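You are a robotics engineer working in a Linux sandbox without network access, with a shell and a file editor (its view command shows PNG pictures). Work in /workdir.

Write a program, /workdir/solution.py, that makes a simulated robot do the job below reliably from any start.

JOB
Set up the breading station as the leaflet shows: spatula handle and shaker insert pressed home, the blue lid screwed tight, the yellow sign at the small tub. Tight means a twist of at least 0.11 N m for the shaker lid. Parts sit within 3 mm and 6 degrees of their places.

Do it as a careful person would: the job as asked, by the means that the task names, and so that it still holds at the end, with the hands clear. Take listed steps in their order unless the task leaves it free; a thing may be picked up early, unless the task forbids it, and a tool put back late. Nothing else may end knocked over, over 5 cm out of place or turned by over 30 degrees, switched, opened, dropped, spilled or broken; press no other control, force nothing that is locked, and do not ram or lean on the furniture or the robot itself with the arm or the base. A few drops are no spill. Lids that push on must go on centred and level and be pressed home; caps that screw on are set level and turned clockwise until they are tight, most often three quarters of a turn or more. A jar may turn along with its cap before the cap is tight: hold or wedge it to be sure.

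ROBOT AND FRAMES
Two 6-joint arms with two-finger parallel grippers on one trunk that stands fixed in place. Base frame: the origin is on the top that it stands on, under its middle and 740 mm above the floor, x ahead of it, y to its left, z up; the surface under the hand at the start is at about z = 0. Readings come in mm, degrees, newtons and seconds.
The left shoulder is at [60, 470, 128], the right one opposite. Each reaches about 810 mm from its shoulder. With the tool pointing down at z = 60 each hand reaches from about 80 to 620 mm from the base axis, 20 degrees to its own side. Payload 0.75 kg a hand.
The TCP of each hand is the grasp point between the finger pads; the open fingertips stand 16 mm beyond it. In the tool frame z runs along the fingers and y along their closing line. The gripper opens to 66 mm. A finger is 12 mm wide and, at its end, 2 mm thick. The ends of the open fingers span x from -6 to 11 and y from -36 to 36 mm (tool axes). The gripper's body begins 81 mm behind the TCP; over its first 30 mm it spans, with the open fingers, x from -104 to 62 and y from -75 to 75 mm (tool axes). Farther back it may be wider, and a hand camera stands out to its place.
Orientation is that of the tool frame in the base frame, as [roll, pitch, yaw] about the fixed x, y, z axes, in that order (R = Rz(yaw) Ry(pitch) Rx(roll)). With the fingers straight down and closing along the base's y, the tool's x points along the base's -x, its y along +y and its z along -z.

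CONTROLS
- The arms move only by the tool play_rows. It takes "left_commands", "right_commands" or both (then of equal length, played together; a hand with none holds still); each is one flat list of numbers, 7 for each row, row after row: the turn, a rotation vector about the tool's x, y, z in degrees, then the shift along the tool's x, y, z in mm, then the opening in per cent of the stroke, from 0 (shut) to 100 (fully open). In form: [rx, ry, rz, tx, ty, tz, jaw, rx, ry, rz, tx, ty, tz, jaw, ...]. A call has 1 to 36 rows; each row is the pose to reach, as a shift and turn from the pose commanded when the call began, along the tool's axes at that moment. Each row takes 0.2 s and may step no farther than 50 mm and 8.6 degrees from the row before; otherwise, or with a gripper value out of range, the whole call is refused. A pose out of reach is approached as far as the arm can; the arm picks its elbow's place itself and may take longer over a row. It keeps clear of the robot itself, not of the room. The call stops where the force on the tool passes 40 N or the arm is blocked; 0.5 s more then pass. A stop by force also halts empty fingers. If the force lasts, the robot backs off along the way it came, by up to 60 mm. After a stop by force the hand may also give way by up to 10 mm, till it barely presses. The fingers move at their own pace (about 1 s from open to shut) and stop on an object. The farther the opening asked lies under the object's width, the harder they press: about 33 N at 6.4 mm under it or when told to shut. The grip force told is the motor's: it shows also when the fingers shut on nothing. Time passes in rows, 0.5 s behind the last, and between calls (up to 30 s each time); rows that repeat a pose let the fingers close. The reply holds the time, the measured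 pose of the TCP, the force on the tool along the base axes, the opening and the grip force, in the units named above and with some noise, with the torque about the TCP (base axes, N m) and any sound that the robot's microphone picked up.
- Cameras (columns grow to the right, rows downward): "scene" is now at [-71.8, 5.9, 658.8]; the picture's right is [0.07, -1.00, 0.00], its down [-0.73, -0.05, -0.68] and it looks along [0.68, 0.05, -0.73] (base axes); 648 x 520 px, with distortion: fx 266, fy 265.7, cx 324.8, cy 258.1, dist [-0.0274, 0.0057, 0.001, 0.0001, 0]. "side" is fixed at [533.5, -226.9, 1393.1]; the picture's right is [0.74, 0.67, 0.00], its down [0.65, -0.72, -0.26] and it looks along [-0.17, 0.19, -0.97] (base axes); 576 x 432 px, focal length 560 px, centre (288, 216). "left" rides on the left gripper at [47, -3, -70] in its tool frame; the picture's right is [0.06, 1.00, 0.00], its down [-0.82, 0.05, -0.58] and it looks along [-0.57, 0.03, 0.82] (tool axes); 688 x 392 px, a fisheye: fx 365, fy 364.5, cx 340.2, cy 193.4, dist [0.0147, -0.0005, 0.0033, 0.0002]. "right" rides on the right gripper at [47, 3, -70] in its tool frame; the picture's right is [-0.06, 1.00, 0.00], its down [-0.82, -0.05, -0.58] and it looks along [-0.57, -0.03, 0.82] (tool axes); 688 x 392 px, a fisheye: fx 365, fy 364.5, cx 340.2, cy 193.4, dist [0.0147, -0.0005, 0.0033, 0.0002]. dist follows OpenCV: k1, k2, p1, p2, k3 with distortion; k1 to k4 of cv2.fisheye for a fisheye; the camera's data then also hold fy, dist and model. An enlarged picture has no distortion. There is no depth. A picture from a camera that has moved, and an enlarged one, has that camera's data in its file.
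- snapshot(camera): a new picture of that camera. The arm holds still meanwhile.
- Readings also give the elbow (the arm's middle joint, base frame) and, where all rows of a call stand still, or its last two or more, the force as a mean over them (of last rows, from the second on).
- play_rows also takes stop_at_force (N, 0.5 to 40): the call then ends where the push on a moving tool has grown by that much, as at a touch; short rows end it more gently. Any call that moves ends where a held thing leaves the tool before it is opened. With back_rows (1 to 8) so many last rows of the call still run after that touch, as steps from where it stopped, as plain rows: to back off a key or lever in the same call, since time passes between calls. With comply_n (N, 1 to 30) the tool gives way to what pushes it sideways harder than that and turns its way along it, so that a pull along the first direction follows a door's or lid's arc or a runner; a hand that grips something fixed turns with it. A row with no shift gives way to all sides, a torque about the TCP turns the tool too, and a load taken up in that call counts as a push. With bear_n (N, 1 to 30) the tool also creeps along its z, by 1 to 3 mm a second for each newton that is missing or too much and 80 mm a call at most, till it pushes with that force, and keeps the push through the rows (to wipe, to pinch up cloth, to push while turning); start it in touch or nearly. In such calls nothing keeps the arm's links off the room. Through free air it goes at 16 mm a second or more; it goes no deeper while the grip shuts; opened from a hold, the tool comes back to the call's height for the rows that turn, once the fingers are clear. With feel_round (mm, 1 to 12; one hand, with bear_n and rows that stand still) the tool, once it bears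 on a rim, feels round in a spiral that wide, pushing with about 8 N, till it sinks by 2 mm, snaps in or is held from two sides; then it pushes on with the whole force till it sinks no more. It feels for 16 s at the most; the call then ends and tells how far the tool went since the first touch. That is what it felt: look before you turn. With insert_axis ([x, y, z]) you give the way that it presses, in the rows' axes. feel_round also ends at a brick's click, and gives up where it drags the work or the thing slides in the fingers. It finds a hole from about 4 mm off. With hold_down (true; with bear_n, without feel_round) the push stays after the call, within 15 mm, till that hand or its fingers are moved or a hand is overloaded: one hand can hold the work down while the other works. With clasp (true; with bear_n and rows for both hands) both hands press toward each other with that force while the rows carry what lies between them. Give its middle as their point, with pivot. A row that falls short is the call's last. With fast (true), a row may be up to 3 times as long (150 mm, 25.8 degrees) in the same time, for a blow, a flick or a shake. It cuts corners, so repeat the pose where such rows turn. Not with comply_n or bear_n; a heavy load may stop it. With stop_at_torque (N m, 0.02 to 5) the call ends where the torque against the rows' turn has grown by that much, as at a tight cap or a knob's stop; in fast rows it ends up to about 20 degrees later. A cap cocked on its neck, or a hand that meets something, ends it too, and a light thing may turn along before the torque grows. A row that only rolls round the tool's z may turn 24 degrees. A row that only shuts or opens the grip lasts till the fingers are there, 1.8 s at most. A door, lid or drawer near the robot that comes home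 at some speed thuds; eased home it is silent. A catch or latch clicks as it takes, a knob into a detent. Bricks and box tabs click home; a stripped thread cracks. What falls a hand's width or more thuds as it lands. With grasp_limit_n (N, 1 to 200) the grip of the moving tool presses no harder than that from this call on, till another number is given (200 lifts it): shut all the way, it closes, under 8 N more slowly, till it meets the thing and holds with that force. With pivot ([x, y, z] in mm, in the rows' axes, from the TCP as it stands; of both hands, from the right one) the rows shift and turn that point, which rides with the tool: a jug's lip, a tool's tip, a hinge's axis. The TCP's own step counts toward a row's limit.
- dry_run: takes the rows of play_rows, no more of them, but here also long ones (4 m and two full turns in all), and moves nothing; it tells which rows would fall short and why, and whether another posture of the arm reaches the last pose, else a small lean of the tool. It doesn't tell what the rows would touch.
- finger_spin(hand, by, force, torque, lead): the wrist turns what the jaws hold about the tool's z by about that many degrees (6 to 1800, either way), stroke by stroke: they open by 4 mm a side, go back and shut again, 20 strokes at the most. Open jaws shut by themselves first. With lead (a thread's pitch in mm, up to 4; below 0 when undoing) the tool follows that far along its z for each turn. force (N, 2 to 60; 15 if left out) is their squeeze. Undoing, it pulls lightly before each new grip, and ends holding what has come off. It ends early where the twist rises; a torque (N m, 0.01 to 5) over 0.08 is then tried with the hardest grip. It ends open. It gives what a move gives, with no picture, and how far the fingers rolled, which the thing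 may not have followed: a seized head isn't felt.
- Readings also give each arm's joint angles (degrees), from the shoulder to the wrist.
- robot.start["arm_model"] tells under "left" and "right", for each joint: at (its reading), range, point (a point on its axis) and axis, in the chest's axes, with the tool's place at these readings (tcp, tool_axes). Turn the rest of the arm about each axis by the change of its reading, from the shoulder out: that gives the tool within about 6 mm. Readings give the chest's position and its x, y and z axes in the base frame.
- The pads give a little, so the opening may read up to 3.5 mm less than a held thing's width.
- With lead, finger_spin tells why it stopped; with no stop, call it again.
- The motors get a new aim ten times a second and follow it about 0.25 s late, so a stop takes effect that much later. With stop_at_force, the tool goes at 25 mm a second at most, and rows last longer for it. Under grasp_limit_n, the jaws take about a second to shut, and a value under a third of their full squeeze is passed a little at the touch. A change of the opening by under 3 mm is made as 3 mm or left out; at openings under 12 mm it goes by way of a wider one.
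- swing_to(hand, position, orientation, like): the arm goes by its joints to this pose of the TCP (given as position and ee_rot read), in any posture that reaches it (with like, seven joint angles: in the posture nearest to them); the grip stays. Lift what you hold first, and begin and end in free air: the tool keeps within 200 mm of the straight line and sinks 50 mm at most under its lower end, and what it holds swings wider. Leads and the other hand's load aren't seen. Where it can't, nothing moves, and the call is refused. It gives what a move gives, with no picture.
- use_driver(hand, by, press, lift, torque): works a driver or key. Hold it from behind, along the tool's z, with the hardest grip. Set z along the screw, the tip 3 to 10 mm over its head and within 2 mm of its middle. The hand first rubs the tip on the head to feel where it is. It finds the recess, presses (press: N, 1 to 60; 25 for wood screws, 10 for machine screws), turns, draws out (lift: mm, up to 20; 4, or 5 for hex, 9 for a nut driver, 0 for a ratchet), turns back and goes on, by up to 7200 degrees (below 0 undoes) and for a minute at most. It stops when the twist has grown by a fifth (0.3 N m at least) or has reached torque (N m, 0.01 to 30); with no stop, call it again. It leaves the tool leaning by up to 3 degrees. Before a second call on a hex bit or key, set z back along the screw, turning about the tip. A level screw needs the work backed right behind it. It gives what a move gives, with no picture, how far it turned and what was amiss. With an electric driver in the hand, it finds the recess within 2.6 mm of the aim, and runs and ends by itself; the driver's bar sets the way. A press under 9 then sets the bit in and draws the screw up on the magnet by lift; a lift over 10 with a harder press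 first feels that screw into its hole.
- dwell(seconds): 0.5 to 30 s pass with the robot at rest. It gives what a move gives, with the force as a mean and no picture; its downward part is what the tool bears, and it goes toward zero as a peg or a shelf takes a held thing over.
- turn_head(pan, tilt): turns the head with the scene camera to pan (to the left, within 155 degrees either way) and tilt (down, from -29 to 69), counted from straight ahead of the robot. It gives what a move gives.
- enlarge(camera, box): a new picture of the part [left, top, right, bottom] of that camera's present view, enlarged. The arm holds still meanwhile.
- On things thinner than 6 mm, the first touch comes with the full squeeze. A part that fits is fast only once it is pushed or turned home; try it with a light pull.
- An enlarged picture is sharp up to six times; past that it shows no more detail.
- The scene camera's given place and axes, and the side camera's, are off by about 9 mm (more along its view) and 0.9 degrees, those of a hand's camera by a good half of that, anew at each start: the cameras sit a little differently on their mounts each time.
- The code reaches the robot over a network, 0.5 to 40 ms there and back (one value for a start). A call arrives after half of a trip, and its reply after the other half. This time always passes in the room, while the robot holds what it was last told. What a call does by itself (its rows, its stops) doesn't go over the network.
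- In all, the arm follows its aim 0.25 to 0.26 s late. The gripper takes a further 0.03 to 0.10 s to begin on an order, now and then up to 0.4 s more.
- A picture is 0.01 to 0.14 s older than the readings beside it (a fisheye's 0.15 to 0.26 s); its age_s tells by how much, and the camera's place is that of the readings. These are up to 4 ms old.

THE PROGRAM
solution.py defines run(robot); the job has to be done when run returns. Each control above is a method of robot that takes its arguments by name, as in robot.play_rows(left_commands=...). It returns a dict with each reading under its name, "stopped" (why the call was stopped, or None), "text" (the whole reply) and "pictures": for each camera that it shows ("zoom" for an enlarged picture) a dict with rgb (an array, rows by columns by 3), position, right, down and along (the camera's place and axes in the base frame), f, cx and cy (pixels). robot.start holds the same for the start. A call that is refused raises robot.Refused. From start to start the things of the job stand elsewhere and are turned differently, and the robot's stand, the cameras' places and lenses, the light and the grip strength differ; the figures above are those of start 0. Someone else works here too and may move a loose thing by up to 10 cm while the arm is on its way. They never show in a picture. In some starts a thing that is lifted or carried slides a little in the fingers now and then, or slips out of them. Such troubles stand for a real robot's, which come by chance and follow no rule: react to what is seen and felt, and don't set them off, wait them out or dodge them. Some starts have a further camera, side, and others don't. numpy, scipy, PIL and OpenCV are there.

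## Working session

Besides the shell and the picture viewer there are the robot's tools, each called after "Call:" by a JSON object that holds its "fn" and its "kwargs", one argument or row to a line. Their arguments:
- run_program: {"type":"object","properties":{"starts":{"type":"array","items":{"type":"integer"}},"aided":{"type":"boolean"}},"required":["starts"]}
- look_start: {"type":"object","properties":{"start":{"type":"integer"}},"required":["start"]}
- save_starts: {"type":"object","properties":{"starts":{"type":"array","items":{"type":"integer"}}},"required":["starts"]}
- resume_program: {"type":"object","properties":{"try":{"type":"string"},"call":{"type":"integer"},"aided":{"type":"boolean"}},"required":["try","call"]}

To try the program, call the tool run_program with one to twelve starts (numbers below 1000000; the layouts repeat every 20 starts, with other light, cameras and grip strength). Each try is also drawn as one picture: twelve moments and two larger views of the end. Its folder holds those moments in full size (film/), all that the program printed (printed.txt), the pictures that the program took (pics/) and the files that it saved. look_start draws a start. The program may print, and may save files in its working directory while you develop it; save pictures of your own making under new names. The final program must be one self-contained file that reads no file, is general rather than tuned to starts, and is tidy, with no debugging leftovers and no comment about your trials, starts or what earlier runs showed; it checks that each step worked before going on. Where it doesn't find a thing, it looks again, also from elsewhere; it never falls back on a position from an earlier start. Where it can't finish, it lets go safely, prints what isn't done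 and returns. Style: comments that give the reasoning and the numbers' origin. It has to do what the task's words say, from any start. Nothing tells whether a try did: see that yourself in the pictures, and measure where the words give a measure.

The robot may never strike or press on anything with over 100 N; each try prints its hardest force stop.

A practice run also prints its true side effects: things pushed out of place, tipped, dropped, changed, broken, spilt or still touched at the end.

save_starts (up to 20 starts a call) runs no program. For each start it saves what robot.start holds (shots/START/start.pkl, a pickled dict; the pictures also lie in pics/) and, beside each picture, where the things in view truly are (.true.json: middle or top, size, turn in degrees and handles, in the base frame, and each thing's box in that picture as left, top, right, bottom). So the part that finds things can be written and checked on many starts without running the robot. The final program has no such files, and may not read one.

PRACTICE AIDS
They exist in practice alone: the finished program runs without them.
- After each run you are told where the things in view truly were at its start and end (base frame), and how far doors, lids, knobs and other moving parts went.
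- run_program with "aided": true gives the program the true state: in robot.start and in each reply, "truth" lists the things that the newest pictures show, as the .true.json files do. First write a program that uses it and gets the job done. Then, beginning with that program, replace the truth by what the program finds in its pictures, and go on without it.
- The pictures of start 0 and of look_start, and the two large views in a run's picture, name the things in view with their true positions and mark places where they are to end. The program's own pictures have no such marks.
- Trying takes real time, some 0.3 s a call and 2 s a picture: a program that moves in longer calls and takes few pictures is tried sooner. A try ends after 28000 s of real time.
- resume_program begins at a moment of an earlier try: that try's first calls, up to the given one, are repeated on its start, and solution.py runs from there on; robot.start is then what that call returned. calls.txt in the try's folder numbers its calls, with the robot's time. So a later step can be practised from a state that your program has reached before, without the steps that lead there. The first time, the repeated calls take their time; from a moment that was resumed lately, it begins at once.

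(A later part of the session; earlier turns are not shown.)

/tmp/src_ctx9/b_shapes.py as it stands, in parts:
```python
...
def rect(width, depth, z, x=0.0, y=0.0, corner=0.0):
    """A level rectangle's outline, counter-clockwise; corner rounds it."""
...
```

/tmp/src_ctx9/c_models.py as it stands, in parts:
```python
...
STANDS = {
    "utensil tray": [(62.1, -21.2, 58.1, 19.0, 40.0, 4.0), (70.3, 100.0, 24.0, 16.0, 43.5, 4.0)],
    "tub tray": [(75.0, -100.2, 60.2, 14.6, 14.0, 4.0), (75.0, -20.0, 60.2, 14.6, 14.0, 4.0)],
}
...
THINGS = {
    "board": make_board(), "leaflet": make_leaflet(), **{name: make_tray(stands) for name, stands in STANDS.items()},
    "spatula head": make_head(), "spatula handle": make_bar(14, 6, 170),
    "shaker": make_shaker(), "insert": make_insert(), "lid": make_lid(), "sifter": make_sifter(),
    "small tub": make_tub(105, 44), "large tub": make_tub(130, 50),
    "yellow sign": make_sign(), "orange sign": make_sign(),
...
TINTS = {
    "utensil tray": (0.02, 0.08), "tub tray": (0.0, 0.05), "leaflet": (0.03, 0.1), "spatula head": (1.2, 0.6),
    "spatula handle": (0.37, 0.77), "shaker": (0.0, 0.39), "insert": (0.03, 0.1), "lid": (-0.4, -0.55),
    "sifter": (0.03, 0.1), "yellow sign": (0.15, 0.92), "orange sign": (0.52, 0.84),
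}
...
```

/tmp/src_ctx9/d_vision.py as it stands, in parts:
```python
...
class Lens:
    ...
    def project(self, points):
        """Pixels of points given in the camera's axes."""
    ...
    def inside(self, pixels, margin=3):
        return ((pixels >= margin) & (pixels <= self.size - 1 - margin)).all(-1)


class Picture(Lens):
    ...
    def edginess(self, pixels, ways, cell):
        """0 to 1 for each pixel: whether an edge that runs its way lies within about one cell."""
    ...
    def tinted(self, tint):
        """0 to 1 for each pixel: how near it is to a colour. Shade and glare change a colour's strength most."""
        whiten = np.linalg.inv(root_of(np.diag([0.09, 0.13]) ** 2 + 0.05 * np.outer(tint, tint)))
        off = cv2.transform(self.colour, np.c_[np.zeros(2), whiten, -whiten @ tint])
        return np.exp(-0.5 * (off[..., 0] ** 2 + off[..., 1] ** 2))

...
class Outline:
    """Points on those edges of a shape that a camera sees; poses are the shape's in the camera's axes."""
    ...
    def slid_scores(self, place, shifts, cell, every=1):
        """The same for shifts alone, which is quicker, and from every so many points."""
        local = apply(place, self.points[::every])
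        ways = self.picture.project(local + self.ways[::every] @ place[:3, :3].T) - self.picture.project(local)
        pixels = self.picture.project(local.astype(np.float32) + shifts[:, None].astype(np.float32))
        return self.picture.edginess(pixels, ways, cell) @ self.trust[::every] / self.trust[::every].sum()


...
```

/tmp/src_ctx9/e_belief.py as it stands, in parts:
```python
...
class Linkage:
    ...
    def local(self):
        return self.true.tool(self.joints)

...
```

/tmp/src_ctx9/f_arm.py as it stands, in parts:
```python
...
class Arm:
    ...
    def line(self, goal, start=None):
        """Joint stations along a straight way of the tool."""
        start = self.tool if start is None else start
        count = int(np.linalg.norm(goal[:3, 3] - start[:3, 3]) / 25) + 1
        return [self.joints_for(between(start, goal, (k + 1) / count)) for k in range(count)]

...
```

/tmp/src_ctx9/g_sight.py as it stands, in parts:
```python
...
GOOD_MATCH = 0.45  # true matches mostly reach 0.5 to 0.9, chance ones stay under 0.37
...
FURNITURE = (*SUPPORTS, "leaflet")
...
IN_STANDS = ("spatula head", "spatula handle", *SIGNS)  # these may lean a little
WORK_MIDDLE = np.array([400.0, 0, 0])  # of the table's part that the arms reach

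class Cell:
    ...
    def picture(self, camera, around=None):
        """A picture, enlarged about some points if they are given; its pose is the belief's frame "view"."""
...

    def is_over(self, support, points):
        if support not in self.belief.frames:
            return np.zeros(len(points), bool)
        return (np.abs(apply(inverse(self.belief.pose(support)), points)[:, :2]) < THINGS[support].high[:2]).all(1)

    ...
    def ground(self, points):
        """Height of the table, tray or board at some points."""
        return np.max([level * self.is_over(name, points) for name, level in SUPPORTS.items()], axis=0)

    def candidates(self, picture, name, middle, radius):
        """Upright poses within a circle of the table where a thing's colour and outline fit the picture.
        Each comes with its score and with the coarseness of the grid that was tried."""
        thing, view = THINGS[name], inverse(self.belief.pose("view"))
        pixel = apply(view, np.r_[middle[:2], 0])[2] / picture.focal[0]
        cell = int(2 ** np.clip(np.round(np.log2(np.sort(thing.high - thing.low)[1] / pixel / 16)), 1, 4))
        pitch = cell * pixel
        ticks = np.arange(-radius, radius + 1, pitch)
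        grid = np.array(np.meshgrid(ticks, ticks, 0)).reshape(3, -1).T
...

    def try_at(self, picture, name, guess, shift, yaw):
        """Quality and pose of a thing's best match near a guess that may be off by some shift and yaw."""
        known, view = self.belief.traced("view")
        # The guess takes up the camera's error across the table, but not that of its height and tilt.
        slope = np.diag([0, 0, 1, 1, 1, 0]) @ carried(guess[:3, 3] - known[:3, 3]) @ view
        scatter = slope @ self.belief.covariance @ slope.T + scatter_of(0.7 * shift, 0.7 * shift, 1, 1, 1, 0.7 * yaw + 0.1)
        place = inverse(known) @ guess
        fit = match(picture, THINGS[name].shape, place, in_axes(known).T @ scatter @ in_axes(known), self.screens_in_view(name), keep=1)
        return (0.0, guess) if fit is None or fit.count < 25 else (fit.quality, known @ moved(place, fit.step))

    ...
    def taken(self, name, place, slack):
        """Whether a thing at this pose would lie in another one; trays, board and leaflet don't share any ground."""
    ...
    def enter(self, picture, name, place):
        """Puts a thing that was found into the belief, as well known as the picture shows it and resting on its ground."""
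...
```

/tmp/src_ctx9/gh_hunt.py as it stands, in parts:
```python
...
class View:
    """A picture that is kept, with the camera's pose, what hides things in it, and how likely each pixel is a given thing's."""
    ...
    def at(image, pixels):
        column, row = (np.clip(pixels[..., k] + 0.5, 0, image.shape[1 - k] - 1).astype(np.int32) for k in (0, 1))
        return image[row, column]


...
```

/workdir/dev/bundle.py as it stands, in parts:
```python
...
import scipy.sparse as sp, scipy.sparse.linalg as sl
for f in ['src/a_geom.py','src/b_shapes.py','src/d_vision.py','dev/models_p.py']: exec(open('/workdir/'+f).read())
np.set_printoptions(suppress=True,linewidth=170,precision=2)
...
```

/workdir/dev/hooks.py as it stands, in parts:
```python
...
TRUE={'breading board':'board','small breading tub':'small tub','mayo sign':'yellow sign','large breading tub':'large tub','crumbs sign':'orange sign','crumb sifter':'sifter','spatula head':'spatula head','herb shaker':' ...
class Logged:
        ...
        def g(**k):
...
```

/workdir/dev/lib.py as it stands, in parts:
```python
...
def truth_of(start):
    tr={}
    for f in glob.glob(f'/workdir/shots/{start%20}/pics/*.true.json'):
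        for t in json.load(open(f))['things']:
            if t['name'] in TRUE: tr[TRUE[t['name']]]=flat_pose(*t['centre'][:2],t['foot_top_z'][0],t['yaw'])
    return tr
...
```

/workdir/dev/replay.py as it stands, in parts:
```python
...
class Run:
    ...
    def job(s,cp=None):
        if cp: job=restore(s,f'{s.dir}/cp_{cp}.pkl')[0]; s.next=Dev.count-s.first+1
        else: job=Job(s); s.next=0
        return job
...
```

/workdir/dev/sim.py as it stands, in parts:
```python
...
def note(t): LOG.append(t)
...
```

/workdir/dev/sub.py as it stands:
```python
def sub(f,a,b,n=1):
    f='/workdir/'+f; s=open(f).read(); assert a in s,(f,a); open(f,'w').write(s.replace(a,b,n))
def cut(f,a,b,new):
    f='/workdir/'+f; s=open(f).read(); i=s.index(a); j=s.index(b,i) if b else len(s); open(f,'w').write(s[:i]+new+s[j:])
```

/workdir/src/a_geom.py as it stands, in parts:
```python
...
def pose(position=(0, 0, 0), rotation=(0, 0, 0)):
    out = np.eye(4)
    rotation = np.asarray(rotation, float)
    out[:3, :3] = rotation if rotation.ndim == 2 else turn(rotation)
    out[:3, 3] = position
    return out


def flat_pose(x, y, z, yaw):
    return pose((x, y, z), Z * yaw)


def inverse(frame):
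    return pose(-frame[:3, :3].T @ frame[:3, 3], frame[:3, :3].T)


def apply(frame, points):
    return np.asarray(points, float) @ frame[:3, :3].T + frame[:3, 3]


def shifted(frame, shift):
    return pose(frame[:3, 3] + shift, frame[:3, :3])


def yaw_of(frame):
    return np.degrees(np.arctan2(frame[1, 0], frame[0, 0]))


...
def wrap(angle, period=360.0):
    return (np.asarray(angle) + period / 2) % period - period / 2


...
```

```bash
cd /workdir && cp -r src /tmp/src_ctx10 && python3 - <<'E'
exec(open('dev/sub.py').read())
cut('src/g_sight.py','    def candidates(self','    def try_at(','''    def free_spots(self, name, middle, radius, pitch):
        """A grid of places for a thing's foot within a circle of the table. Board, trays and leaflet share no ground."""
        ticks = np.arange(-radius, radius + 1, pitch)
        grid = np.array(np.meshgrid(ticks, ticks, 0)).reshape(3, -1).T
        grid = grid[np.linalg.norm(grid, axis=1) <= radius] + np.r_[middle[:2], 0]
        if name not in FURNITURE:
            return grid + np.outer(self.ground(grid), Z)
        for other in set(FURNITURE).intersection(self.belief.frames) - {name}:
            grid = grid[~self.is_over(other, grid, THINGS[name].high[:2].min() - 2 * pitch)]
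        return grid[np.abs(grid[:, 0] - WORK_MIDDLE[0]) < 300]

    def candidates(self, picture, name, middle, radius):
        """Upright poses within a circle of the table where a thing's colour and outline fit the picture.
        Each comes with its score and with the coarseness of the grid that was tried."""
        thing, view = THINGS[name], inverse(self.belief.pose("view"))
        pixel = apply(view, np.r_[middle[:2], 0])[2] / picture.focal[0]
        cell = int(2 ** np.clip(np.round(np.log2(np.sort(thing.high - thing.low)[1] / pixel / 16)), 1, 4))
        pitch = cell * pixel
        grid = self.free_spots(name, middle, radius, pitch)
        grid = grid[picture.inside(picture.project(apply(view, grid + thing.middle)))]
        tint = cv2.blur(picture.tinted(TINTS[name]), (3, 3)) if name in TINTS else np.ones(picture.size[::-1], np.float32)
        if name not in STANDS and len(grid):
            pixels = picture.project(apply(view, grid[:, None] + np.outer([0.2, 0.5, 0.8], Z) * thing.high[2]))
            grid = grid[View.at(cv2.blur(tint, (3 * cell,) * 2) if name in FURNITURE else tint, pixels).max(1) > 0.3]
        turns = int(np.radians(thing.period) * np.linalg.norm(thing.high[:2]) / 1.25 / pitch) + 1
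        found = []
        for yaw in np.arange(turns if len(grid) else 0) * thing.period / turns:
            turned, anchor = pose(rotation=Z * yaw), np.median(grid, axis=0)
            place = view @ shifted(turned, anchor)
            outline = Outline(picture, thing.shape, place, np.zeros((0, 4, 3)), count=120, margin=-500)
            if len(outline.points) < 12:
                continue
            shifts, bare = (grid - anchor) @ view[:3, :3].T, np.zeros(len(grid))
            if name in STANDS:
                bare = View.at(tint, picture.project(apply(place, TRAY_MARGIN) + shifts[:, None])).mean(1) * BARE
            better = np.argsort(-outline.slid_scores(place, shifts, cell, every=4) - bare)[:100 + len(grid) // 20]
            scores = outline.slid_scores(place, shifts[better], cell) + bare[better]
            for _ in range(6):
                best = grid[better[scores.argmax()]]
                found.append((scores.max(), shifted(turned, best), (pitch, thing.period / turns)))
                scores = scores * (np.linalg.norm(grid[better] - best, axis=1) > 1.5 * pitch)
        return found

    def seek(self, picture, name, middle, radius, tries=4, least=GOOD_MATCH):
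        """The poses at which a thing matches a picture, best first. The belief is left as it was."""
        found = sorted(self.candidates(picture, name, middle, radius), key=lambda candidate: -candidate[0])
        tried, fits = [], []
        for score, guess, (pitch, step) in found:
            corners = apply(guess, THINGS[name].corners)
            if any(np.linalg.norm(corners - other, axis=1).max() < 3 * pitch for other in tried) or self.taken(name, guess, 1.5 * pitch):
                continue
            if len(tried) == tries or (fits and score < 0.75 * found[0][0]):
                break
            tried.append(corners)
            fit = self.try_at(picture, name, guess, pitch, step)
            note(f"      seek {name} {guess[:3, 3].round()} {yaw_of(guess):.0f} {score:.2f} -> {fit[0]:.2f}")  #DBG
            if fit[0] > least:
                fits.append(fit)
        return [place for _, place in sorted(fits, key=lambda fit: -fit[0])]

''')
sub('src/g_sight.py','''    def is_over(self, support, points):
        if support not in self.belief.frames:
            return np.zeros(len(points), bool)
        return (np.abs(apply(inverse(self.belief.pose(support)), points)[:, :2]) < THINGS[support].high[:2]).all(1)''','''    def is_over(self, support, points, margin=0.0):
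        if support not in self.belief.frames:
            return np.zeros(len(points), bool)
        return (np.abs(apply(inverse(self.belief.pose(support)), points)[:, :2]) < THINGS[support].high[:2] + margin).all(1)''')
sub('src/g_sight.py','WORK_MIDDLE =','BARE = 0.4\nTRAY_MARGIN = np.concatenate([np.linspace(a, b, 5, endpoint=False) for a, b in zip(rect(205, 295, 8), np.roll(rect(205, 295, 8), 1, 0))])\nWORK_MIDDLE =')
sub('src/d_vision.py','''        ways = self.picture.project(local + self.ways[::every] @ place[:3, :3].T) - self.picture.project(local)
        pixels = self.picture.project(local.astype(np.float32) + shifts[:, None].astype(np.float32))
        return self.picture.edginess(pixels, ways, cell) @ self.trust[::every] / self.trust[::every].sum()''','''        pixels, ahead = (self.picture.project(points.astype(np.float32) + shifts[:, None].astype(np.float32))
                         for points in (local, local + self.ways[::every] @ place[:3, :3].T))
        return self.picture.edginess(pixels, ahead - pixels, cell) @ self.trust[::every] / self.trust[::every].sum()''')
E
cat src/gh_hunt.py; grep -n "seek(" src/*.py
```

```text
# ---------------------------------------------------------------------------------------------
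# A part that fell can lie anyhow, so its pose is sought in several pictures at once.
# ---------------------------------------------------------------------------------------------

class View:
    """A picture that is kept, with the camera's pose, what hides things in it, and how likely each pixel is a given thing's."""

    def __init__(self, picture, eye, screens, likely):
        self.picture, self.inverse, self.screens, self.likely = picture, inverse(eye), screens, np.float32(likely)
        self.blurred = functools.cache(lambda cell: cv2.GaussianBlur(self.likely, (0, 0), cell / 2))
        # Where edges lie thick, as on the sifter's grid, any outline finds some.
        self.clutter = functools.cache(lambda cell: cv2.GaussianBlur(picture.edge_map(cell).mean(0, dtype=np.float32), (0, 0), 3) / 255)

    @staticmethod
    def at(image, pixels):
        column, row = (np.clip(pixels[..., k] + 0.5, 0, image.shape[1 - k] - 1).astype(np.int32) for k in (0, 1))
        return image[row, column]


class Hunt:
    """Many guesses climb toward a better fit of a thing's colour and edges to all views, from coarse to fine."""

    def __init__(self, name, whole, close, seed):
        self.name, self.thing, self.whole, self.close, self.random = name, THINGS[name], whole, close, np.random.default_rng(seed)
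        shape, blocks, self.half = self.thing.shape, self.thing.blocks - self.thing.middle, (self.thing.high - self.thing.low) / 2
        ways = shape.edges[:, 1] - shape.edges[:, 0]
        # An edge between two facets of a rounded side is seldom an outline, so it gets fewer points.
        bend = np.degrees(np.arccos(np.clip((shape.normals[:, 0] * shape.normals[:, 1]).sum(1), -1, 1)))
        run = np.cumsum(np.linalg.norm(ways, axis=1) * np.maximum(shape.trust[:, 0] * np.minimum(bend + 10, 100) / 100, shape.trust[:, 1]))
        marks = (np.arange(130) + 0.5) * run[-1] / 130
        edge = np.searchsorted(run, marks)
        points = shape.edges[edge, 1] - ways[edge] * ((run[edge] - marks) / np.diff(run, prepend=0)[edge])[:, None] - self.thing.middle
        self.points, self.normals, self.trust = np.float32([points, points + unit(ways[edge])]), shape.normals[edge], shape.trust[edge]
        sides = blocks[:, [1, 3, 4]] - blocks[:, :1]
        volume = np.abs(np.linalg.det(sides))
        which = self.random.choice(len(blocks), 48, p=volume / volume.sum())
        self.bulk = np.float32(blocks[which, 0] + np.einsum("ij,ijk->ik", self.random.uniform(size=(48, 3)), sides[which]))

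    def scores(self, turns, middles, scale, edges=True):
        """How well each pose fits, within about scale mm. It cannot lie below the table."""
        total = np.minimum(middles[:, 2] + (turns[:, 2] @ (self.thing.blocks.reshape(-1, 3) - self.thing.middle).T).min(1) + scale, 0) / 20
        for view in [self.whole, *self.close]:
            axes, origins = np.float32(view.inverse[:3, :3] @ turns), np.float32(apply(view.inverse, middles))
            picture, across = view.picture, axes.transpose(0, 2, 1)
            cell = int(2 ** np.clip(np.round(np.log2(scale * picture.focal[0] / np.linalg.norm(origins[0]))), 0, 4))
            eye = -np.einsum("nij,ni->nj", axes, origins)
            # The more of the picture a pose explains, the better it is; a bar seen end on explains little.
            area = np.abs(unit(eye)) @ unit(1 / self.half)
            total += (0.3 + 0.7 * area) * (view.at(view.blurred(cell), picture.project(self.bulk @ across + origins[:, None])).mean(1) - 0.2)
            if edges:
                pixels, ahead = (picture.project(points @ across + origins[:, None]) for points in self.points)
                first, second = ((eye @ n.T - (n * self.points[0]).sum(1)) / np.linalg.norm(eye, axis=1)[:, None] for n in self.normals.transpose(1, 0, 2))
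                weight = np.where(np.minimum(first, second) > 0.2, self.trust[:, 1], self.trust[:, 0]) * (np.maximum(first, second) > -0.1)
                lengths = np.sqrt(np.maximum(1 - (unit(eye) @ (self.points[1] - self.points[0]).T) ** 2, 0))
                fits = picture.edginess(pixels, ahead - pixels, cell) - view.at(view.clutter(cell), pixels / cell + 0.5)
                total += 1.5 * (fits * weight * lengths).sum(1) / (weight.sum(1) + 15)
        return total

    def best(self, turns, middles, scale, count):
        """The best poses that differ by more than scale; those that a turn about z makes alike count as one."""
        score = np.concatenate([self.scores(turns[k:k + 1000], middles[k:k + 1000], scale) for k in range(0, len(turns), 1000)])
        spin = turns[:, :, :1] * turns[:, None, :, 0] * self.half[0] * (self.thing.period == 180)
        marks = np.c_[middles, turns[:, :, 2] * self.half.max(), spin.reshape(-1, 9) / 2]
        if self.thing.period == 90:
            marks = np.c_[marks, (turns[:, :, 0] ** 4 + turns[:, :, 1] ** 4) * self.half[0]]
        order, chosen = np.argsort(-score), []
        while len(order) and len(chosen) < count:
            chosen.append(order[0])
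            order = order[np.linalg.norm(marks[order] - marks[order[0]], axis=1) > scale]
        return turns[chosen], middles[chosen]

    def guesses(self, spot, spread):
        """Poses for the thing, best first. It lies within about spread mm of the head's line of sight to a spot of the table."""
        count, random, eye = 60000, self.random, inverse(self.whole.inverse)[:3, 3]
        # Most things that fall stay near upright, and most come to lie low.
        tilted = Rotation.from_rotvec(random.normal(size=(count // 2, 3)) * [0.4, 0.4, 0]) * Rotation.from_rotvec(np.outer(random.uniform(0, 2 * np.pi, count // 2), Z))
        turns = np.r_[tilted.as_matrix(), Rotation.from_quat(random.normal(size=(count // 2, 4))).as_matrix()]
        heights = 70 * random.uniform(size=count) ** 2 - (turns[:, 2] @ (self.thing.corners - self.thing.middle).T).min(1)
        middles = spot + np.outer(heights / eye[2], eye - spot) + random.normal(size=(count, 3)) * [spread, spread, 0]
        coarse = np.clip(self.half.max() / 5, 5, 10)
        better = np.argsort(-np.concatenate([self.scores(turns[k:k + 5000], middles[k:k + 5000], coarse, False) for k in range(0, count, 5000)]))[:12000]
        turns, middles = turns[better], middles[better]
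        levers = np.sqrt((self.half ** 2).sum() - self.half ** 2)
        for scale, number in zip(coarse * np.array([1, 0.6, 0.35, 0.2]), (160, 80, 40, 16)):
            turns, middles = self.best(turns, middles, scale, number)
            for _ in range(5):
                steps = random.normal(size=(len(turns), 24, 6)) * random.uniform(0.2, 1, (len(turns), 24, 1)) * scale
                steps[:, 0] = 0
                turned = turns[:, None] @ Rotation.from_rotvec(steps[..., 3:].reshape(-1, 3) / levers).as_matrix().reshape(-1, 24, 3, 3)
                slid = middles[:, None] + steps[..., :3]
                climb = np.arange(len(turns)), self.scores(turned.reshape(-1, 3, 3), slid.reshape(-1, 3), scale).reshape(-1, 24).argmax(1)
                turns, middles = turned[climb], slid[climb]
        return [pose(middle - rotation @ self.thing.middle, rotation) for rotation, middle in zip(*self.best(turns, middles, 4.0, 6))]

    def refine(self, place):
        """Draws a guess onto the edges of all views. Returns how well it then fits them, and the pose."""
        lever = carried(-place[:3, :3] @ self.thing.middle)
        for slack in (2.0, 1.0):
            scatter = scatter_of(*[slack] * 3, *np.degrees(slack / np.sqrt((self.half ** 2).sum() - self.half ** 2)))
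            scatter, fits = lever @ in_axes(place) @ scatter @ in_axes(place).T @ lever.T, []
            for view in self.close:
                # Each view is itself off by about 0.7 mm.
                axes, own = in_axes(view.inverse), scatter_of(0.7, 0.7, 0.7, 0.2, 0.2, 0.2)
                fit = match(view.picture, self.thing.shape, view.inverse @ place, axes @ (scatter + own) @ axes.T, view.screens, keep=1)
                if fit and fit.count >= 25:
                    gain = scatter @ np.linalg.inv(scatter + own)
                    place = moved(place, gain @ axes.T @ fit.step)
                    scatter = scatter - gain @ (scatter + own - np.linalg.inv(np.linalg.inv(scatter + own) + axes.T @ fit.information @ axes)) @ gain.T
                fits.append((fit.quality, min(fit.count, 100)) if fit and fit.count >= 25 else (0.25, 40))
        quality, weight = np.array(fits).T
        return quality @ weight / weight.sum(), place

    def likeness(self, place, views):
        """How likely the pixels that the thing would cover in some views are the thing's, up to 0.6."""
        values = []
        for view in views:
            local = apply(view.inverse @ place, self.bulk + self.thing.middle)
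            pixels = view.picture.project(local)
            values += list(view.at(view.likely, pixels)[~hidden(local, view.screens) & view.picture.inside(pixels)])
        return min(np.mean(values), 0.6) if values else 0.3

    def judge(self, guess):
        """Merit and pose for a guess. Edges alone fit by chance, as on the holders' rims; colour and change then don't."""
        quality, place = self.refine(guess)
        colour = self.likeness(place, self.close) if self.name in TINTS else 0.5
        return quality + 0.3 * colour + 0.25 * self.likeness(place, [self.whole]), place

    def pattern(self, place):
        """Above 0 if the views show a pattern where the thing has one, below 0 if it is plain there."""
        total = 0.0
        for view, (dark, light, normal) in itertools.product(self.close, self.thing.patterns):
            local = apply(view.inverse @ place, [dark, light])
            slant, pixels = -unit(local[0].mean(0)) @ (view.inverse @ place)[:3, :3] @ normal, view.picture.project(local)
            if slant > 0.3:
                seen = ~hidden(local[0], view.screens) & ~hidden(local[1], view.screens) & view.picture.inside(pixels).all(0)
                dark, light = View.at(view.picture.colour[..., 0], pixels)
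                total += slant * ((light - dark - 0.13) * seen).mean()  # shading alone makes less than 0.13
        return total

    def right_way_up(self, place):
        """Of a pose and the one upside down from it, the one that the thing's patterns bear out, or else the more upright."""
        if not self.thing.patterns and self.name != REVERSIBLE:
            return place
        return max((place, self.thing.upside_down(place)), key=lambda way: self.pattern(way) + 0.001 * way[2, 2])
src/g_sight.py:197:    def seek(self, picture, name, middle, radius, tries=4, least=GOOD_MATCH):
src/i_scout.py:96:        best = cell.seek(cell.picture("scene"), name, middle, radius)
src/i_scout.py:109:        rough = trays and cell.seek(cell.picture("scene"), trays[0], WORK_MIDDLE, 650)
src/i_scout.py:129:            found = cell.seek(picture, name, self.belief.pose(tray)[:3, 3], 190, tries=3)
```

```bash
cd /workdir && cat > dev/t21.py <<'E'
# rank of the true trays among the coarse candidates, over all runs with raw pictures
exec(open('/workdir/dev/replay.py').read())
names=[d.split('/')[-1] for d in sorted(glob.glob('/workdir/runs/0[12]*')) if os.path.exists(d+'/raw/001_scene.jpg')]
names=names[int(sys.argv[1])::2]
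for bare in (0.0,0.4,0.8):
  BARE=bare; out=[]
  for n in names:
    try: R=Run(n); job=R.job(); cell=job.cell; p=R.view(job,1)
    except Exception as e: continue
    if p.size[0]!=648: continue
    tr=truth_of(int(n.split('start')[1]))
    bad=[]
    for f in ('leaflet','board'):
        b=cell.seek(p,f,WORK_MIDDLE,450)
        if not b or np.linalg.norm(b[0][:2,3]-tr[f][:2,3])>60 or abs(wrap(yaw_of(b[0])-yaw_of(tr[f]),360))>10: bad.append(f)
        if b: cell.enter(p,f,b[0])
    if bad: print(n,'BAD',bad)
    c=sorted(cell.candidates(p,'utensil tray',WORK_MIDDLE,650),key=lambda c:-c[0]); c=[x for x in c if not cell.taken('utensil tray',x[1],30)]
    def near(g,t): return np.linalg.norm(g[:2,3]-tr[t][:2,3])<65 and abs(wrap(yaw_of(g)-yaw_of(tr[t]),180))<12
    best={t:max([s for s,g,_ in c if near(g,t)],default=0) for t in STANDS}
    wrong=max(s for s,g,_ in c if not any(near(g,t) for t in STANDS))
    out.append([best[t]-wrong for t in STANDS])
  out=np.array(out); print(bare,len(out),'min',out.min(0),'p10',np.percentile(out,10,axis=0),'med',np.median(out,0),'best of two',np.sort(out.max(1))[:4])
E
(python3 dev/t21.py 0 & python3 dev/t21.py 1; wait) 2>&1 | tail -30
```

```text
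012_start12 BAD ['leaflet', 'board']
Traceback (most recent call last):
  File "/workdir/dev/t21.py", line 15, in <module>
    if not b or np.linalg.norm(b[0][:2,3]-tr[f][:2,3])>60 or abs(wrap(yaw_of(b[0])-yaw_of(tr[f]),360))>10: bad.append(f)
                                          ~~^^^
KeyError: 'leaflet'
015_start23 BAD ['leaflet', 'board']
Traceback (most recent call last):
  File "/workdir/dev/t21.py", line 15, in <module>
    if not b or np.linalg.norm(b[0][:2,3]-tr[f][:2,3])>60 or abs(wrap(yaw_of(b[0])-yaw_of(tr[f]),360))>10: bad.append(f)
                                          ~~^^^
KeyError: 'leaflet'
```

```bash
cd /workdir && python3 - <<'E'
exec(open('dev/sub.py').read())
sub('dev/t21.py',"names=names[int","names=[n for n in names if n[:3]>='019' and n[:3] not in ('021','022')]\nnames=names[int")
sub('dev/t21.py',"    bad=[]\n","""    for _,_,r in R.log[:40]:
        for t in r.get('truth',[]):
            if TRUE.get(t['name']) in FURNITURE: tr.setdefault(TRUE[t['name']],flat_pose(*t['centre'][:2],0,t['yaw']))
    if any(f not in tr for f in FURNITURE): print(n,'no truth'); continue
    bad=[]
""")
sub('dev/t21.py',"print(n,'BAD',bad)","print(n,'BAD',bad,[(job.belief.pose(f)[:2,3],tr[f][:2,3]) for f in bad if f in job.belief.frames])")
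E
(python3 dev/t21.py 0 & python3 dev/t21.py 1; wait) 2>&1 | tail -30
```

```text
023_start2012 BAD ['leaflet', 'board'] [(array([405.24, 171.84]), array([623., 117.]))]
024_start209 BAD ['leaflet', 'board'] [(array([ 455.06, -196.08]), array([634., -24.]))]
0.4 20 min [-1.03 -1.1 ] p10 [-0.12 -0.15] med [0.16 0.12] best of two [-0.06 -0.05 -0.    0.08]
020_start13 BAD ['leaflet'] []
020_start18 BAD ['leaflet', 'board'] [(array([341.1, 143.3]), array([624., 105.]))]
020_start9 BAD ['leaflet', 'board'] [(array([ 462.88, -191.92]), array([634., -24.]))]
023_start2012 BAD ['leaflet', 'board'] [(array([405.24, 171.84]), array([623., 117.]))]
024_start209 BAD ['leaflet', 'board'] [(array([ 455.06, -196.08]), array([634., -24.]))]
0.8 20 min [-1.36 -1.47] p10 [-0.24 -0.21] med [0.18 0.19] best of two [-0.16 -0.09 -0.04  0.11]
019_start209 BAD ['leaflet', 'board'] [(array([ 392.86, -130.38]), array([634., -24.]))]
020_start12 BAD ['leaflet', 'board'] [(array([390.83, 190.42]), array([623., 117.])), (array([553.73, 150.65]), array([373., 117.]))]
020_start3 BAD ['leaflet', 'board'] [(array([389.65, 170.19]), array([573., 117.]))]
023_start2017 BAD ['leaflet', 'board'] [(array([402.64, 186.05]), array([623.,  67.]))]
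026_start4000 BAD ['leaflet'] []
027_start5009 BAD ['leaflet', 'board'] [(array([ 330.81, -122.38]), array([634., -24.]))]
0.0 20 min [-0.64 -0.77] p10 [-0.09 -0.64] med [ 0.06 -0.01] best of two [-0.03 -0.01  0.    0.01]
019_start209 BAD ['leaflet', 'board'] [(array([ 392.86, -130.38]), array([634., -24.]))]
020_start12 BAD ['leaflet', 'board'] [(array([390.83, 190.42]), array([623., 117.])), (array([553.73, 150.65]), array([373., 117.]))]
020_start3 BAD ['leaflet', 'board'] [(array([389.65, 170.19]), array([573., 117.]))]
023_start2017 BAD ['leaflet', 'board'] [(array([402.64, 186.05]), array([623.,  67.]))]
026_start4000 BAD ['leaflet'] []
027_start5009 BAD ['leaflet', 'board'] [(array([ 330.81, -122.38]), array([634., -24.]))]
0.4 20 min [-0.95 -0.87] p10 [-0.06 -0.02] med [0.15 0.09] best of two [-0.02  0.02  0.06  0.09]
019_start209 BAD ['leaflet', 'board'] [(array([ 392.86, -130.38]), array([634., -24.]))]
020_start12 BAD ['leaflet', 'board'] [(array([390.83, 190.42]), array([623., 117.])), (array([553.73, 150.65]), array([373., 117.]))]
020_start3 BAD ['leaflet', 'board'] [(array([389.65, 170.19]), array([573., 117.]))]
023_start2017 BAD ['leaflet', 'board'] [(array([402.64, 186.05]), array([623.,  67.]))]
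026_start4000 BAD ['leaflet'] []
027_start5009 BAD ['leaflet', 'board'] [(array([ 330.81, -122.38]), array([634., -24.]))]
0.8 20 min [-1.33 -1.14] p10 [-0.13 -0.02] med [0.16 0.15] best of two [-0.1   0.06  0.07  0.1 ]
```

```bash
cd /workdir && for d in runs/019* runs/020* runs/023* runs/024* runs/026* runs/027*; do echo "$(basename $d) $(grep -m1 'enter leaflet' $d/log.txt | cut -c16-) | $(grep -m4 'seek leaflet' $d/log.txt | sed 's/.*\] //' | tr '\n' ';') | $(grep -m1 ' leaflet: q' $d/log.txt | cut -c28-34)"; done
```

```text
019_start1003  enter leaflet [558.9 116.6  -0. ] -88.3 | -82 0.79 -> 0.85;-95 0.75 -> 0.90;-101 0.74 -> 0.87;95 0.74 -> 0.62; |  q 0.72
019_start112  enter leaflet [620.4 109.5   0. ] -87.7 | -87 0.78 -> 0.87;-79 0.74 -> 0.84;91 0.72 -> 0.54;91 0.72 -> 0.58; |  q 0.77
019_start209  enter leaflet [625.2 -28.7   0. ] -90.0 | -91 0.79 -> 0.90;-83 0.73 -> 0.90;-80 0.72 -> 0.84;-99 0.67 -> 0.87; |  q 0.77
019_start40  enter leaflet [639.7  49.6   0. ] -88.7 | -91 0.78 -> 0.89;91 0.72 -> 0.53;-84 0.72 -> 0.89;95 0.71 -> 0.47; |  q 0.77
019_start517  enter leaflet [623.5  59.2   0. ] -88.1 | -89 0.75 -> 0.83;-94 0.71 -> 0.83;-77 0.70 -> 0.83;94 0.68 -> 0.40; |  q 0.73
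019_start53  enter leaflet [611.1  15.3  -0. ] -89.3 | -87 0.79 -> 0.87;-95 0.72 -> 0.87;-80 0.72 -> 0.87;95 0.68 -> 0.53; |  q 0.65
020_start0  enter leaflet [613.4  70.4   0. ] -89.5 | -88 0.79 -> 0.91;-81 0.73 -> 0.86;-96 0.72 -> 0.91;92 0.69 -> 0.49; |  q 0.75
020_start1  enter leaflet [618.1  66.3   0. ] -88.5 | -86 0.78 -> 0.84;-97 0.74 -> 0.87;-103 0.71 -> 0.85;97 0.70 -> 0.41; |  q 0.75
020_start12  enter leaflet [616.2 125.5  -0. ] -86.8 | -87 0.78 -> 0.88;93 0.77 -> 0.43;-99 0.76 -> 0.89;81 0.75 -> 0.76; |  q 0.80
020_start13  enter leaflet [624.1  27.8   0. ] -89.9 | -81 0.77 -> 0.85;-93 0.76 -> 0.85;93 0.72 -> 0.58;106 0.70 -> 0.39; |  q 0.73
020_start17  enter leaflet [618.9  79.4   0. ] -89.4 | -90 0.80 -> 0.84;96 0.75 -> 0.52;-84 0.74 -> 0.84;-79 0.73 -> 0.84; |  q 0.76
020_start18  enter leaflet [627.2 105.9  -0. ] -87.2 | -97 0.79 -> 0.86;-83 0.78 -> 0.85;83 0.74 -> 0.71;97 0.71 -> 0.58; |  q 0.77
020_start3  enter leaflet [565.2 108.3   0. ] -88.5 | -90 0.80 -> 0.86;-103 0.76 -> 0.87;96 0.75 -> 0.60;96 0.74 -> 0.39; |  q 0.72
020_start9  enter leaflet [643.6 -22.    0. ] -90.4 | -87 0.79 -> 0.88;-93 0.72 -> 0.85;-74 0.71 -> 0.88;106 0.70 -> 0.38; |  q 0.75
023_start2001  enter leaflet [623.3  62.8   0. ] -89.8 | -89 0.79 -> 0.81;-77 0.73 -> 0.81;-100 0.71 -> 0.81;-94 0.70 -> 0.83; |  q 0.73
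023_start2003  enter leaflet [573.  112.1  -0. ] -87.7 | -94 0.78 -> 0.85;-83 0.76 -> 0.84;89 0.74 -> 0.67;100 0.73 -> 0.61; |  q 0.72
023_start2004  enter leaflet [621.3  73.6   0. ] -89.9 | -90 0.81 -> 0.88;96 0.78 -> 0.56;-96 0.78 -> 0.87;-77 0.77 -> 0.86; |  q 0.76
023_start2006  enter leaflet [617.   57.1   0. ] -91.0 | -92 0.77 -> 0.89;-84 0.73 -> 0.86;-80 0.66 -> 0.84;-88 0.66 -> 0.85; |  q 0.72
023_start2008  enter leaflet [623.1  55.8   0. ] -88.7 | -88 0.79 -> 0.85;-95 0.73 -> 0.86;-76 0.73 -> 0.85;-101 0.69 -> 0.86; |  q 0.75
023_start2009  enter leaflet [616.8 -27.4   0. ] -90.2 | -91 0.79 -> 0.90;-84 0.73 -> 0.90;-80 0.71 -> 0.84;-87 0.71 -> 0.90; |  q 0.79
023_start2010  enter leaflet [625.5 125.5   0. ] -87.0 | -88 0.81 -> 0.85;-101 0.74 -> 0.86;-76 0.72 -> 0.84;88 0.71 -> 0.45; |  q 0.77
023_start2012  enter leaflet [626.8 113.9  -0. ] -88.2 | -90 0.78 -> 0.85;-96 0.74 -> 0.85;90 0.70 -> 0.49;-77 0.70 -> 0.85; |  q 0.78
023_start2014  enter leaflet [630.8  59.4   0. ] -89.4 | -88 0.84 -> 0.87;-75 0.80 -> 0.85;-102 0.79 -> 0.90;-82 0.76 -> 0.89; |  q 0.78
023_start2015  enter leaflet [606.2  51.9   0. ] -87.1 | -85 0.86 -> 0.90;85 0.82 -> 0.66;-99 0.81 -> 0.89;106 0.78 -> 0.65; |  q 0.77
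023_start2017  enter leaflet [621.9  44.9   0. ] -87.9 | -87 0.80 -> 0.91;-95 0.72 -> 0.91;95 0.70 -> 0.36;-79 0.70 -> 0.86; |  q 0.75
023_start2019  enter leaflet [624.4 106.8   0. ] -88.0 | -85 0.80 -> 0.86;-98 0.77 -> 0.87;92 0.73 -> 0.46;-72 0.69 -> 0.86; |  q 0.76
024_start2003  enter leaflet [572.6 111.7  -0. ] -87.7 | -94 0.78 -> 0.85;-83 0.77 -> 0.84;94 0.75 -> 0.61;83 0.73 -> 0.71; |  q 0.72
024_start2010  enter leaflet [625.7 125.4   0. ] -87.0 | -88 0.80 -> 0.85;-101 0.74 -> 0.85;95 0.72 -> 0.43;-76 0.72 -> 0.84; |  q 0.77
024_start2019  enter leaflet [624.5 106.7   0. ] -87.9 | -85 0.80 -> 0.86;-98 0.76 -> 0.87;92 0.74 -> 0.44;-92 0.72 -> 0.86; |  q 0.76
024_start209  enter leaflet [625.1 -28.4   0. ] -90.1 | -91 0.81 -> 0.90;-83 0.75 -> 0.90;-80 0.65 -> 0.84;-95 0.65 -> 0.86; |  q 0.77
026_start4000  enter leaflet [612.8  58.1   0. ] -88.2 | -88 0.80 -> 0.87;95 0.77 -> 0.47;-95 0.76 -> 0.86;-76 0.73 -> 0.86; |  q 0.76
026_start4011  enter leaflet [624.3 -24.7   0. ] -90.0 | -84 0.80 -> 0.86;-96 0.72 -> 0.87;-79 0.71 -> 0.86;-84 0.70 -> 0.84; |  q 0.77
026_start4013  enter leaflet [614.3  13.8   0. ] -90.0 | -87 0.79 -> 0.89;-80 0.73 -> 0.84;-95 0.72 -> 0.89;91 0.67 -> 0.48; |  q 0.73
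026_start4018  enter leaflet [623.4 109.5   0. ] -88.0 | -90 0.81 -> 0.92;-82 0.74 -> 0.90;-98 0.73 -> 0.92;90 0.72 -> 0.56; |  q 0.80
027_start5001  enter leaflet [612.4  70.6   0. ] -89.8 | -90 0.76 -> 0.87;-82 0.69 -> 0.84;-86 0.65 -> 0.87;-98 0.64 -> 0.86; |  q 0.72
027_start5003  enter leaflet [584.5 112.1  -0. ] -87.7 | -85 0.81 -> 0.85;-98 0.78 -> 0.87;92 0.77 -> 0.67;85 0.75 -> 0.61; |  q 0.74
027_start5009  enter leaflet [635.5 -41.    0. ] -90.8 | -91 0.82 -> 0.92;-84 0.77 -> 0.92;-87 0.75 -> 0.93;-80 0.72 -> 0.86; |  q 0.78
027_start5012  enter leaflet [618. 114.  -0.] -88.1 | -85 0.83 -> 0.88;-98 0.80 -> 0.89;92 0.78 -> 0.68;92 0.77 -> 0.47; |  q 0.80
027_start5015  enter leaflet [621.8  31.6  -0. ] -88.8 | -88 0.81 -> 0.90;-80 0.75 -> 0.89;-96 0.71 -> 0.89;96 0.70 -> 0.57; |  q 0.65
027_start5017  enter leaflet [611.   65.1   0. ] -90.0 | -87 0.84 -> 0.86;81 0.77 -> 0.62;-99 0.76 -> 0.87;93 0.76 -> 0.34; |  q 0.77
```

```bash
cd /workdir && cat > dev/t20.py <<'E'
exec(open('/workdir/dev/replay.py').read())
for n in ('020_start13','020_start12'):
  R=Run(n); job=R.job(); cell=job.cell
  p=R.view(job,1)
  VERBOSE[0]=True
  print(cell.seek(p,'leaflet',WORK_MIDDLE,450)[:0])
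  c=sorted(cell.candidates(p,'leaflet',WORK_MIDDLE,450),key=lambda c:-c[0])
  for s,g,(pitch,step) in c[:8]: print(round(s,2),g[:3,3].round(),round(yaw_of(g)),round(pitch),round(step))
  g=cell.free_spots('leaflet',WORK_MIDDLE,450,c[0][2][0]); print(len(g),np.median(g,0))
E
python3 dev/t20.py; grep -A3 -m1 "seek leaflet" runs/020_start13/log.txt
```

```text
      seek leaflet [149. 146.   0.] 104 0.79 -> 0.34
      seek leaflet [ 427. -172.    0.] 98 0.79 -> 0.40
      seek leaflet [427. 166.   0.] 85 0.78 -> 0.43
      seek leaflet [328. -13.   0.] 92 0.77 -> 0.41
[]
0.79 [149. 146.   0.] 104 20 6
0.79 [ 427. -172.    0.] 98 20 6
0.78 [427. 166.   0.] 85 20 6
0.77 [328. -13.   0.] 92 20 6
0.77 [129. 186.   0.] 104 20 6
0.77 [427. 226.   0.] 85 20 6
0.77 [427. -92.   0.] 98 20 6
0.77 [328.  47.   0.] 92 20 6
1249 [407.28   7.28   0.  ]
   picture 2 scene f 322
      seek leaflet [ 408. -151.    0.] 98 0.83 -> 0.44
      seek leaflet [408. -91.   0.] 98 0.82 -> 0.37
      seek leaflet [388. 227.   0.] 92 0.81 -> 0.58
      seek leaflet [388. 148.   0.] 92 0.81 -> 0.65
[]
0.83 [ 408. -151.    0.] 98 20 6
0.82 [408. -91.   0.] 98 20 6
0.81 [ 408. -151.    0.] 92 20 6
0.81 [388. 227.   0.] 92 20 6
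0.81 [388. 148.   0.] 92 20 6
0.81 [388. 188.   0.] 92 20 6
0.8 [129. 247.   0.] 104 20 6
0.8 [408. -91.   0.] 92 20 6
1245 [408.28   8.28   0.  ]
  12.3   3.4       seek leaflet [615.  14.   0.] -81 0.77 -> 0.85
  12.3   3.6       seek leaflet [615.  34.   0.] -93 0.76 -> 0.85
  12.3   3.8       seek leaflet [697.  34.   0.] 93 0.72 -> 0.58
  12.3   4.0       seek leaflet [152. 155.   0.] 106 0.70 -> 0.39
```

```bash
cd /workdir && python3 - <<'E'
exec(open('dev/sub.py').read())
sub('src/g_sight.py','''        found = []
        for yaw in np.arange(turns if len(grid) else 0) * thing.period / turns:
''','''        yaws, found = np.arange(turns if len(grid) else 0) * thing.period / turns, []
        # The leaflet faces its reader; seen edge on it would fit any long line.
        for yaw in yaws[np.abs(yaws - 270) < 70] if name == "leaflet" else yaws:
''')
sub('dev/t21.py',"for bare in (0.0,0.4,0.8)","for bare in (0.0,0.3,0.6)")
sub('dev/t21.py',"('leaflet','board')","('board','leaflet')")
E
(python3 dev/t21.py 0 & python3 dev/t21.py 1; wait) 2>&1 | tail -30
```

```text
0.0 20 min [ 0.02 -0.06] p10 [ 0.03 -0.05] med [0.07 0.02] best of two [0.02 0.03 0.03 0.06]
0.3 20 min [0.1  0.02] p10 [0.12 0.05] med [0.15 0.11] best of two [0.1  0.1  0.12 0.12]
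0.6 20 min [0.06 0.01] p10 [0.13 0.08] med [0.18 0.15] best of two [0.11 0.12 0.14 0.15]
0.0 20 min [ 0.01 -0.08] p10 [ 0.03 -0.05] med [ 0.07 -0.01] best of two [0.01 0.02 0.03 0.03]
0.3 20 min [ 0.08 -0.03] p10 [0.1  0.04] med [0.14 0.1 ] best of two [0.08 0.09 0.1  0.12]
0.6 20 min [ 0.04 -0.03] p10 [0.11 0.02] med [0.18 0.15] best of two [0.08 0.1  0.12 0.12]
```

```bash
cd /workdir && cat > dev/t22.py <<'E'
exec(open('/workdir/dev/replay.py').read())
names=[d.split('/')[-1] for d in sorted(glob.glob('/workdir/runs/0[12]*')) if os.path.exists(d+'/raw/001_scene.jpg')]
names=[n for n in names if n[:3]>='019' and n[:3] not in ('021','022')]
order=[('board','leaflet'),('leaflet','board')][int(sys.argv[1])]; out=[]
for n in names:
    R=Run(n); job=R.job(); cell=job.cell; p=R.view(job,1)
    tr=truth_of(int(n.split('start')[1]))
    for _,_,r in R.log[:40]:
        for t in r.get('truth',[]):
            if TRUE.get(t['name']) in FURNITURE: tr.setdefault(TRUE[t['name']],flat_pose(*t['centre'][:2],0,t['yaw']))
    def near(g,t): return np.linalg.norm(g[:2,3]-tr[t][:2,3])<60 and abs(wrap(yaw_of(g)-yaw_of(tr[t]),360))<15
    row=[]
    for f in order:
        c=[x for x in cell.candidates(p,f,WORK_MIDDLE,450) if not cell.taken(f,x[1],30)]
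        row.append(max([s for s,g,_ in c if near(g,f)],default=0)-max(s for s,g,_ in c if not near(g,f)))
        b=cell.seek(p,f,WORK_MIDDLE,450)
        if not b or not near(b[0],f): print(order,n,'BAD',f)
        if b: cell.enter(p,f,b[0])
    out.append(row)
out=np.array(out); print(order,len(out),'min',out.min(0),'p10',np.percentile(out,10,axis=0),'med',np.median(out,0))
E
(python3 dev/t22.py 0 & python3 dev/t22.py 1; wait) 2>&1 | tail -30
```

```text
('leaflet', 'board') 40 min [0.01 0.03] p10 [0.05 0.04] med [0.09 0.07]
('board', 'leaflet') 40 min [0.01 0.04] p10 [0.03 0.07] med [0.06 0.11]
```

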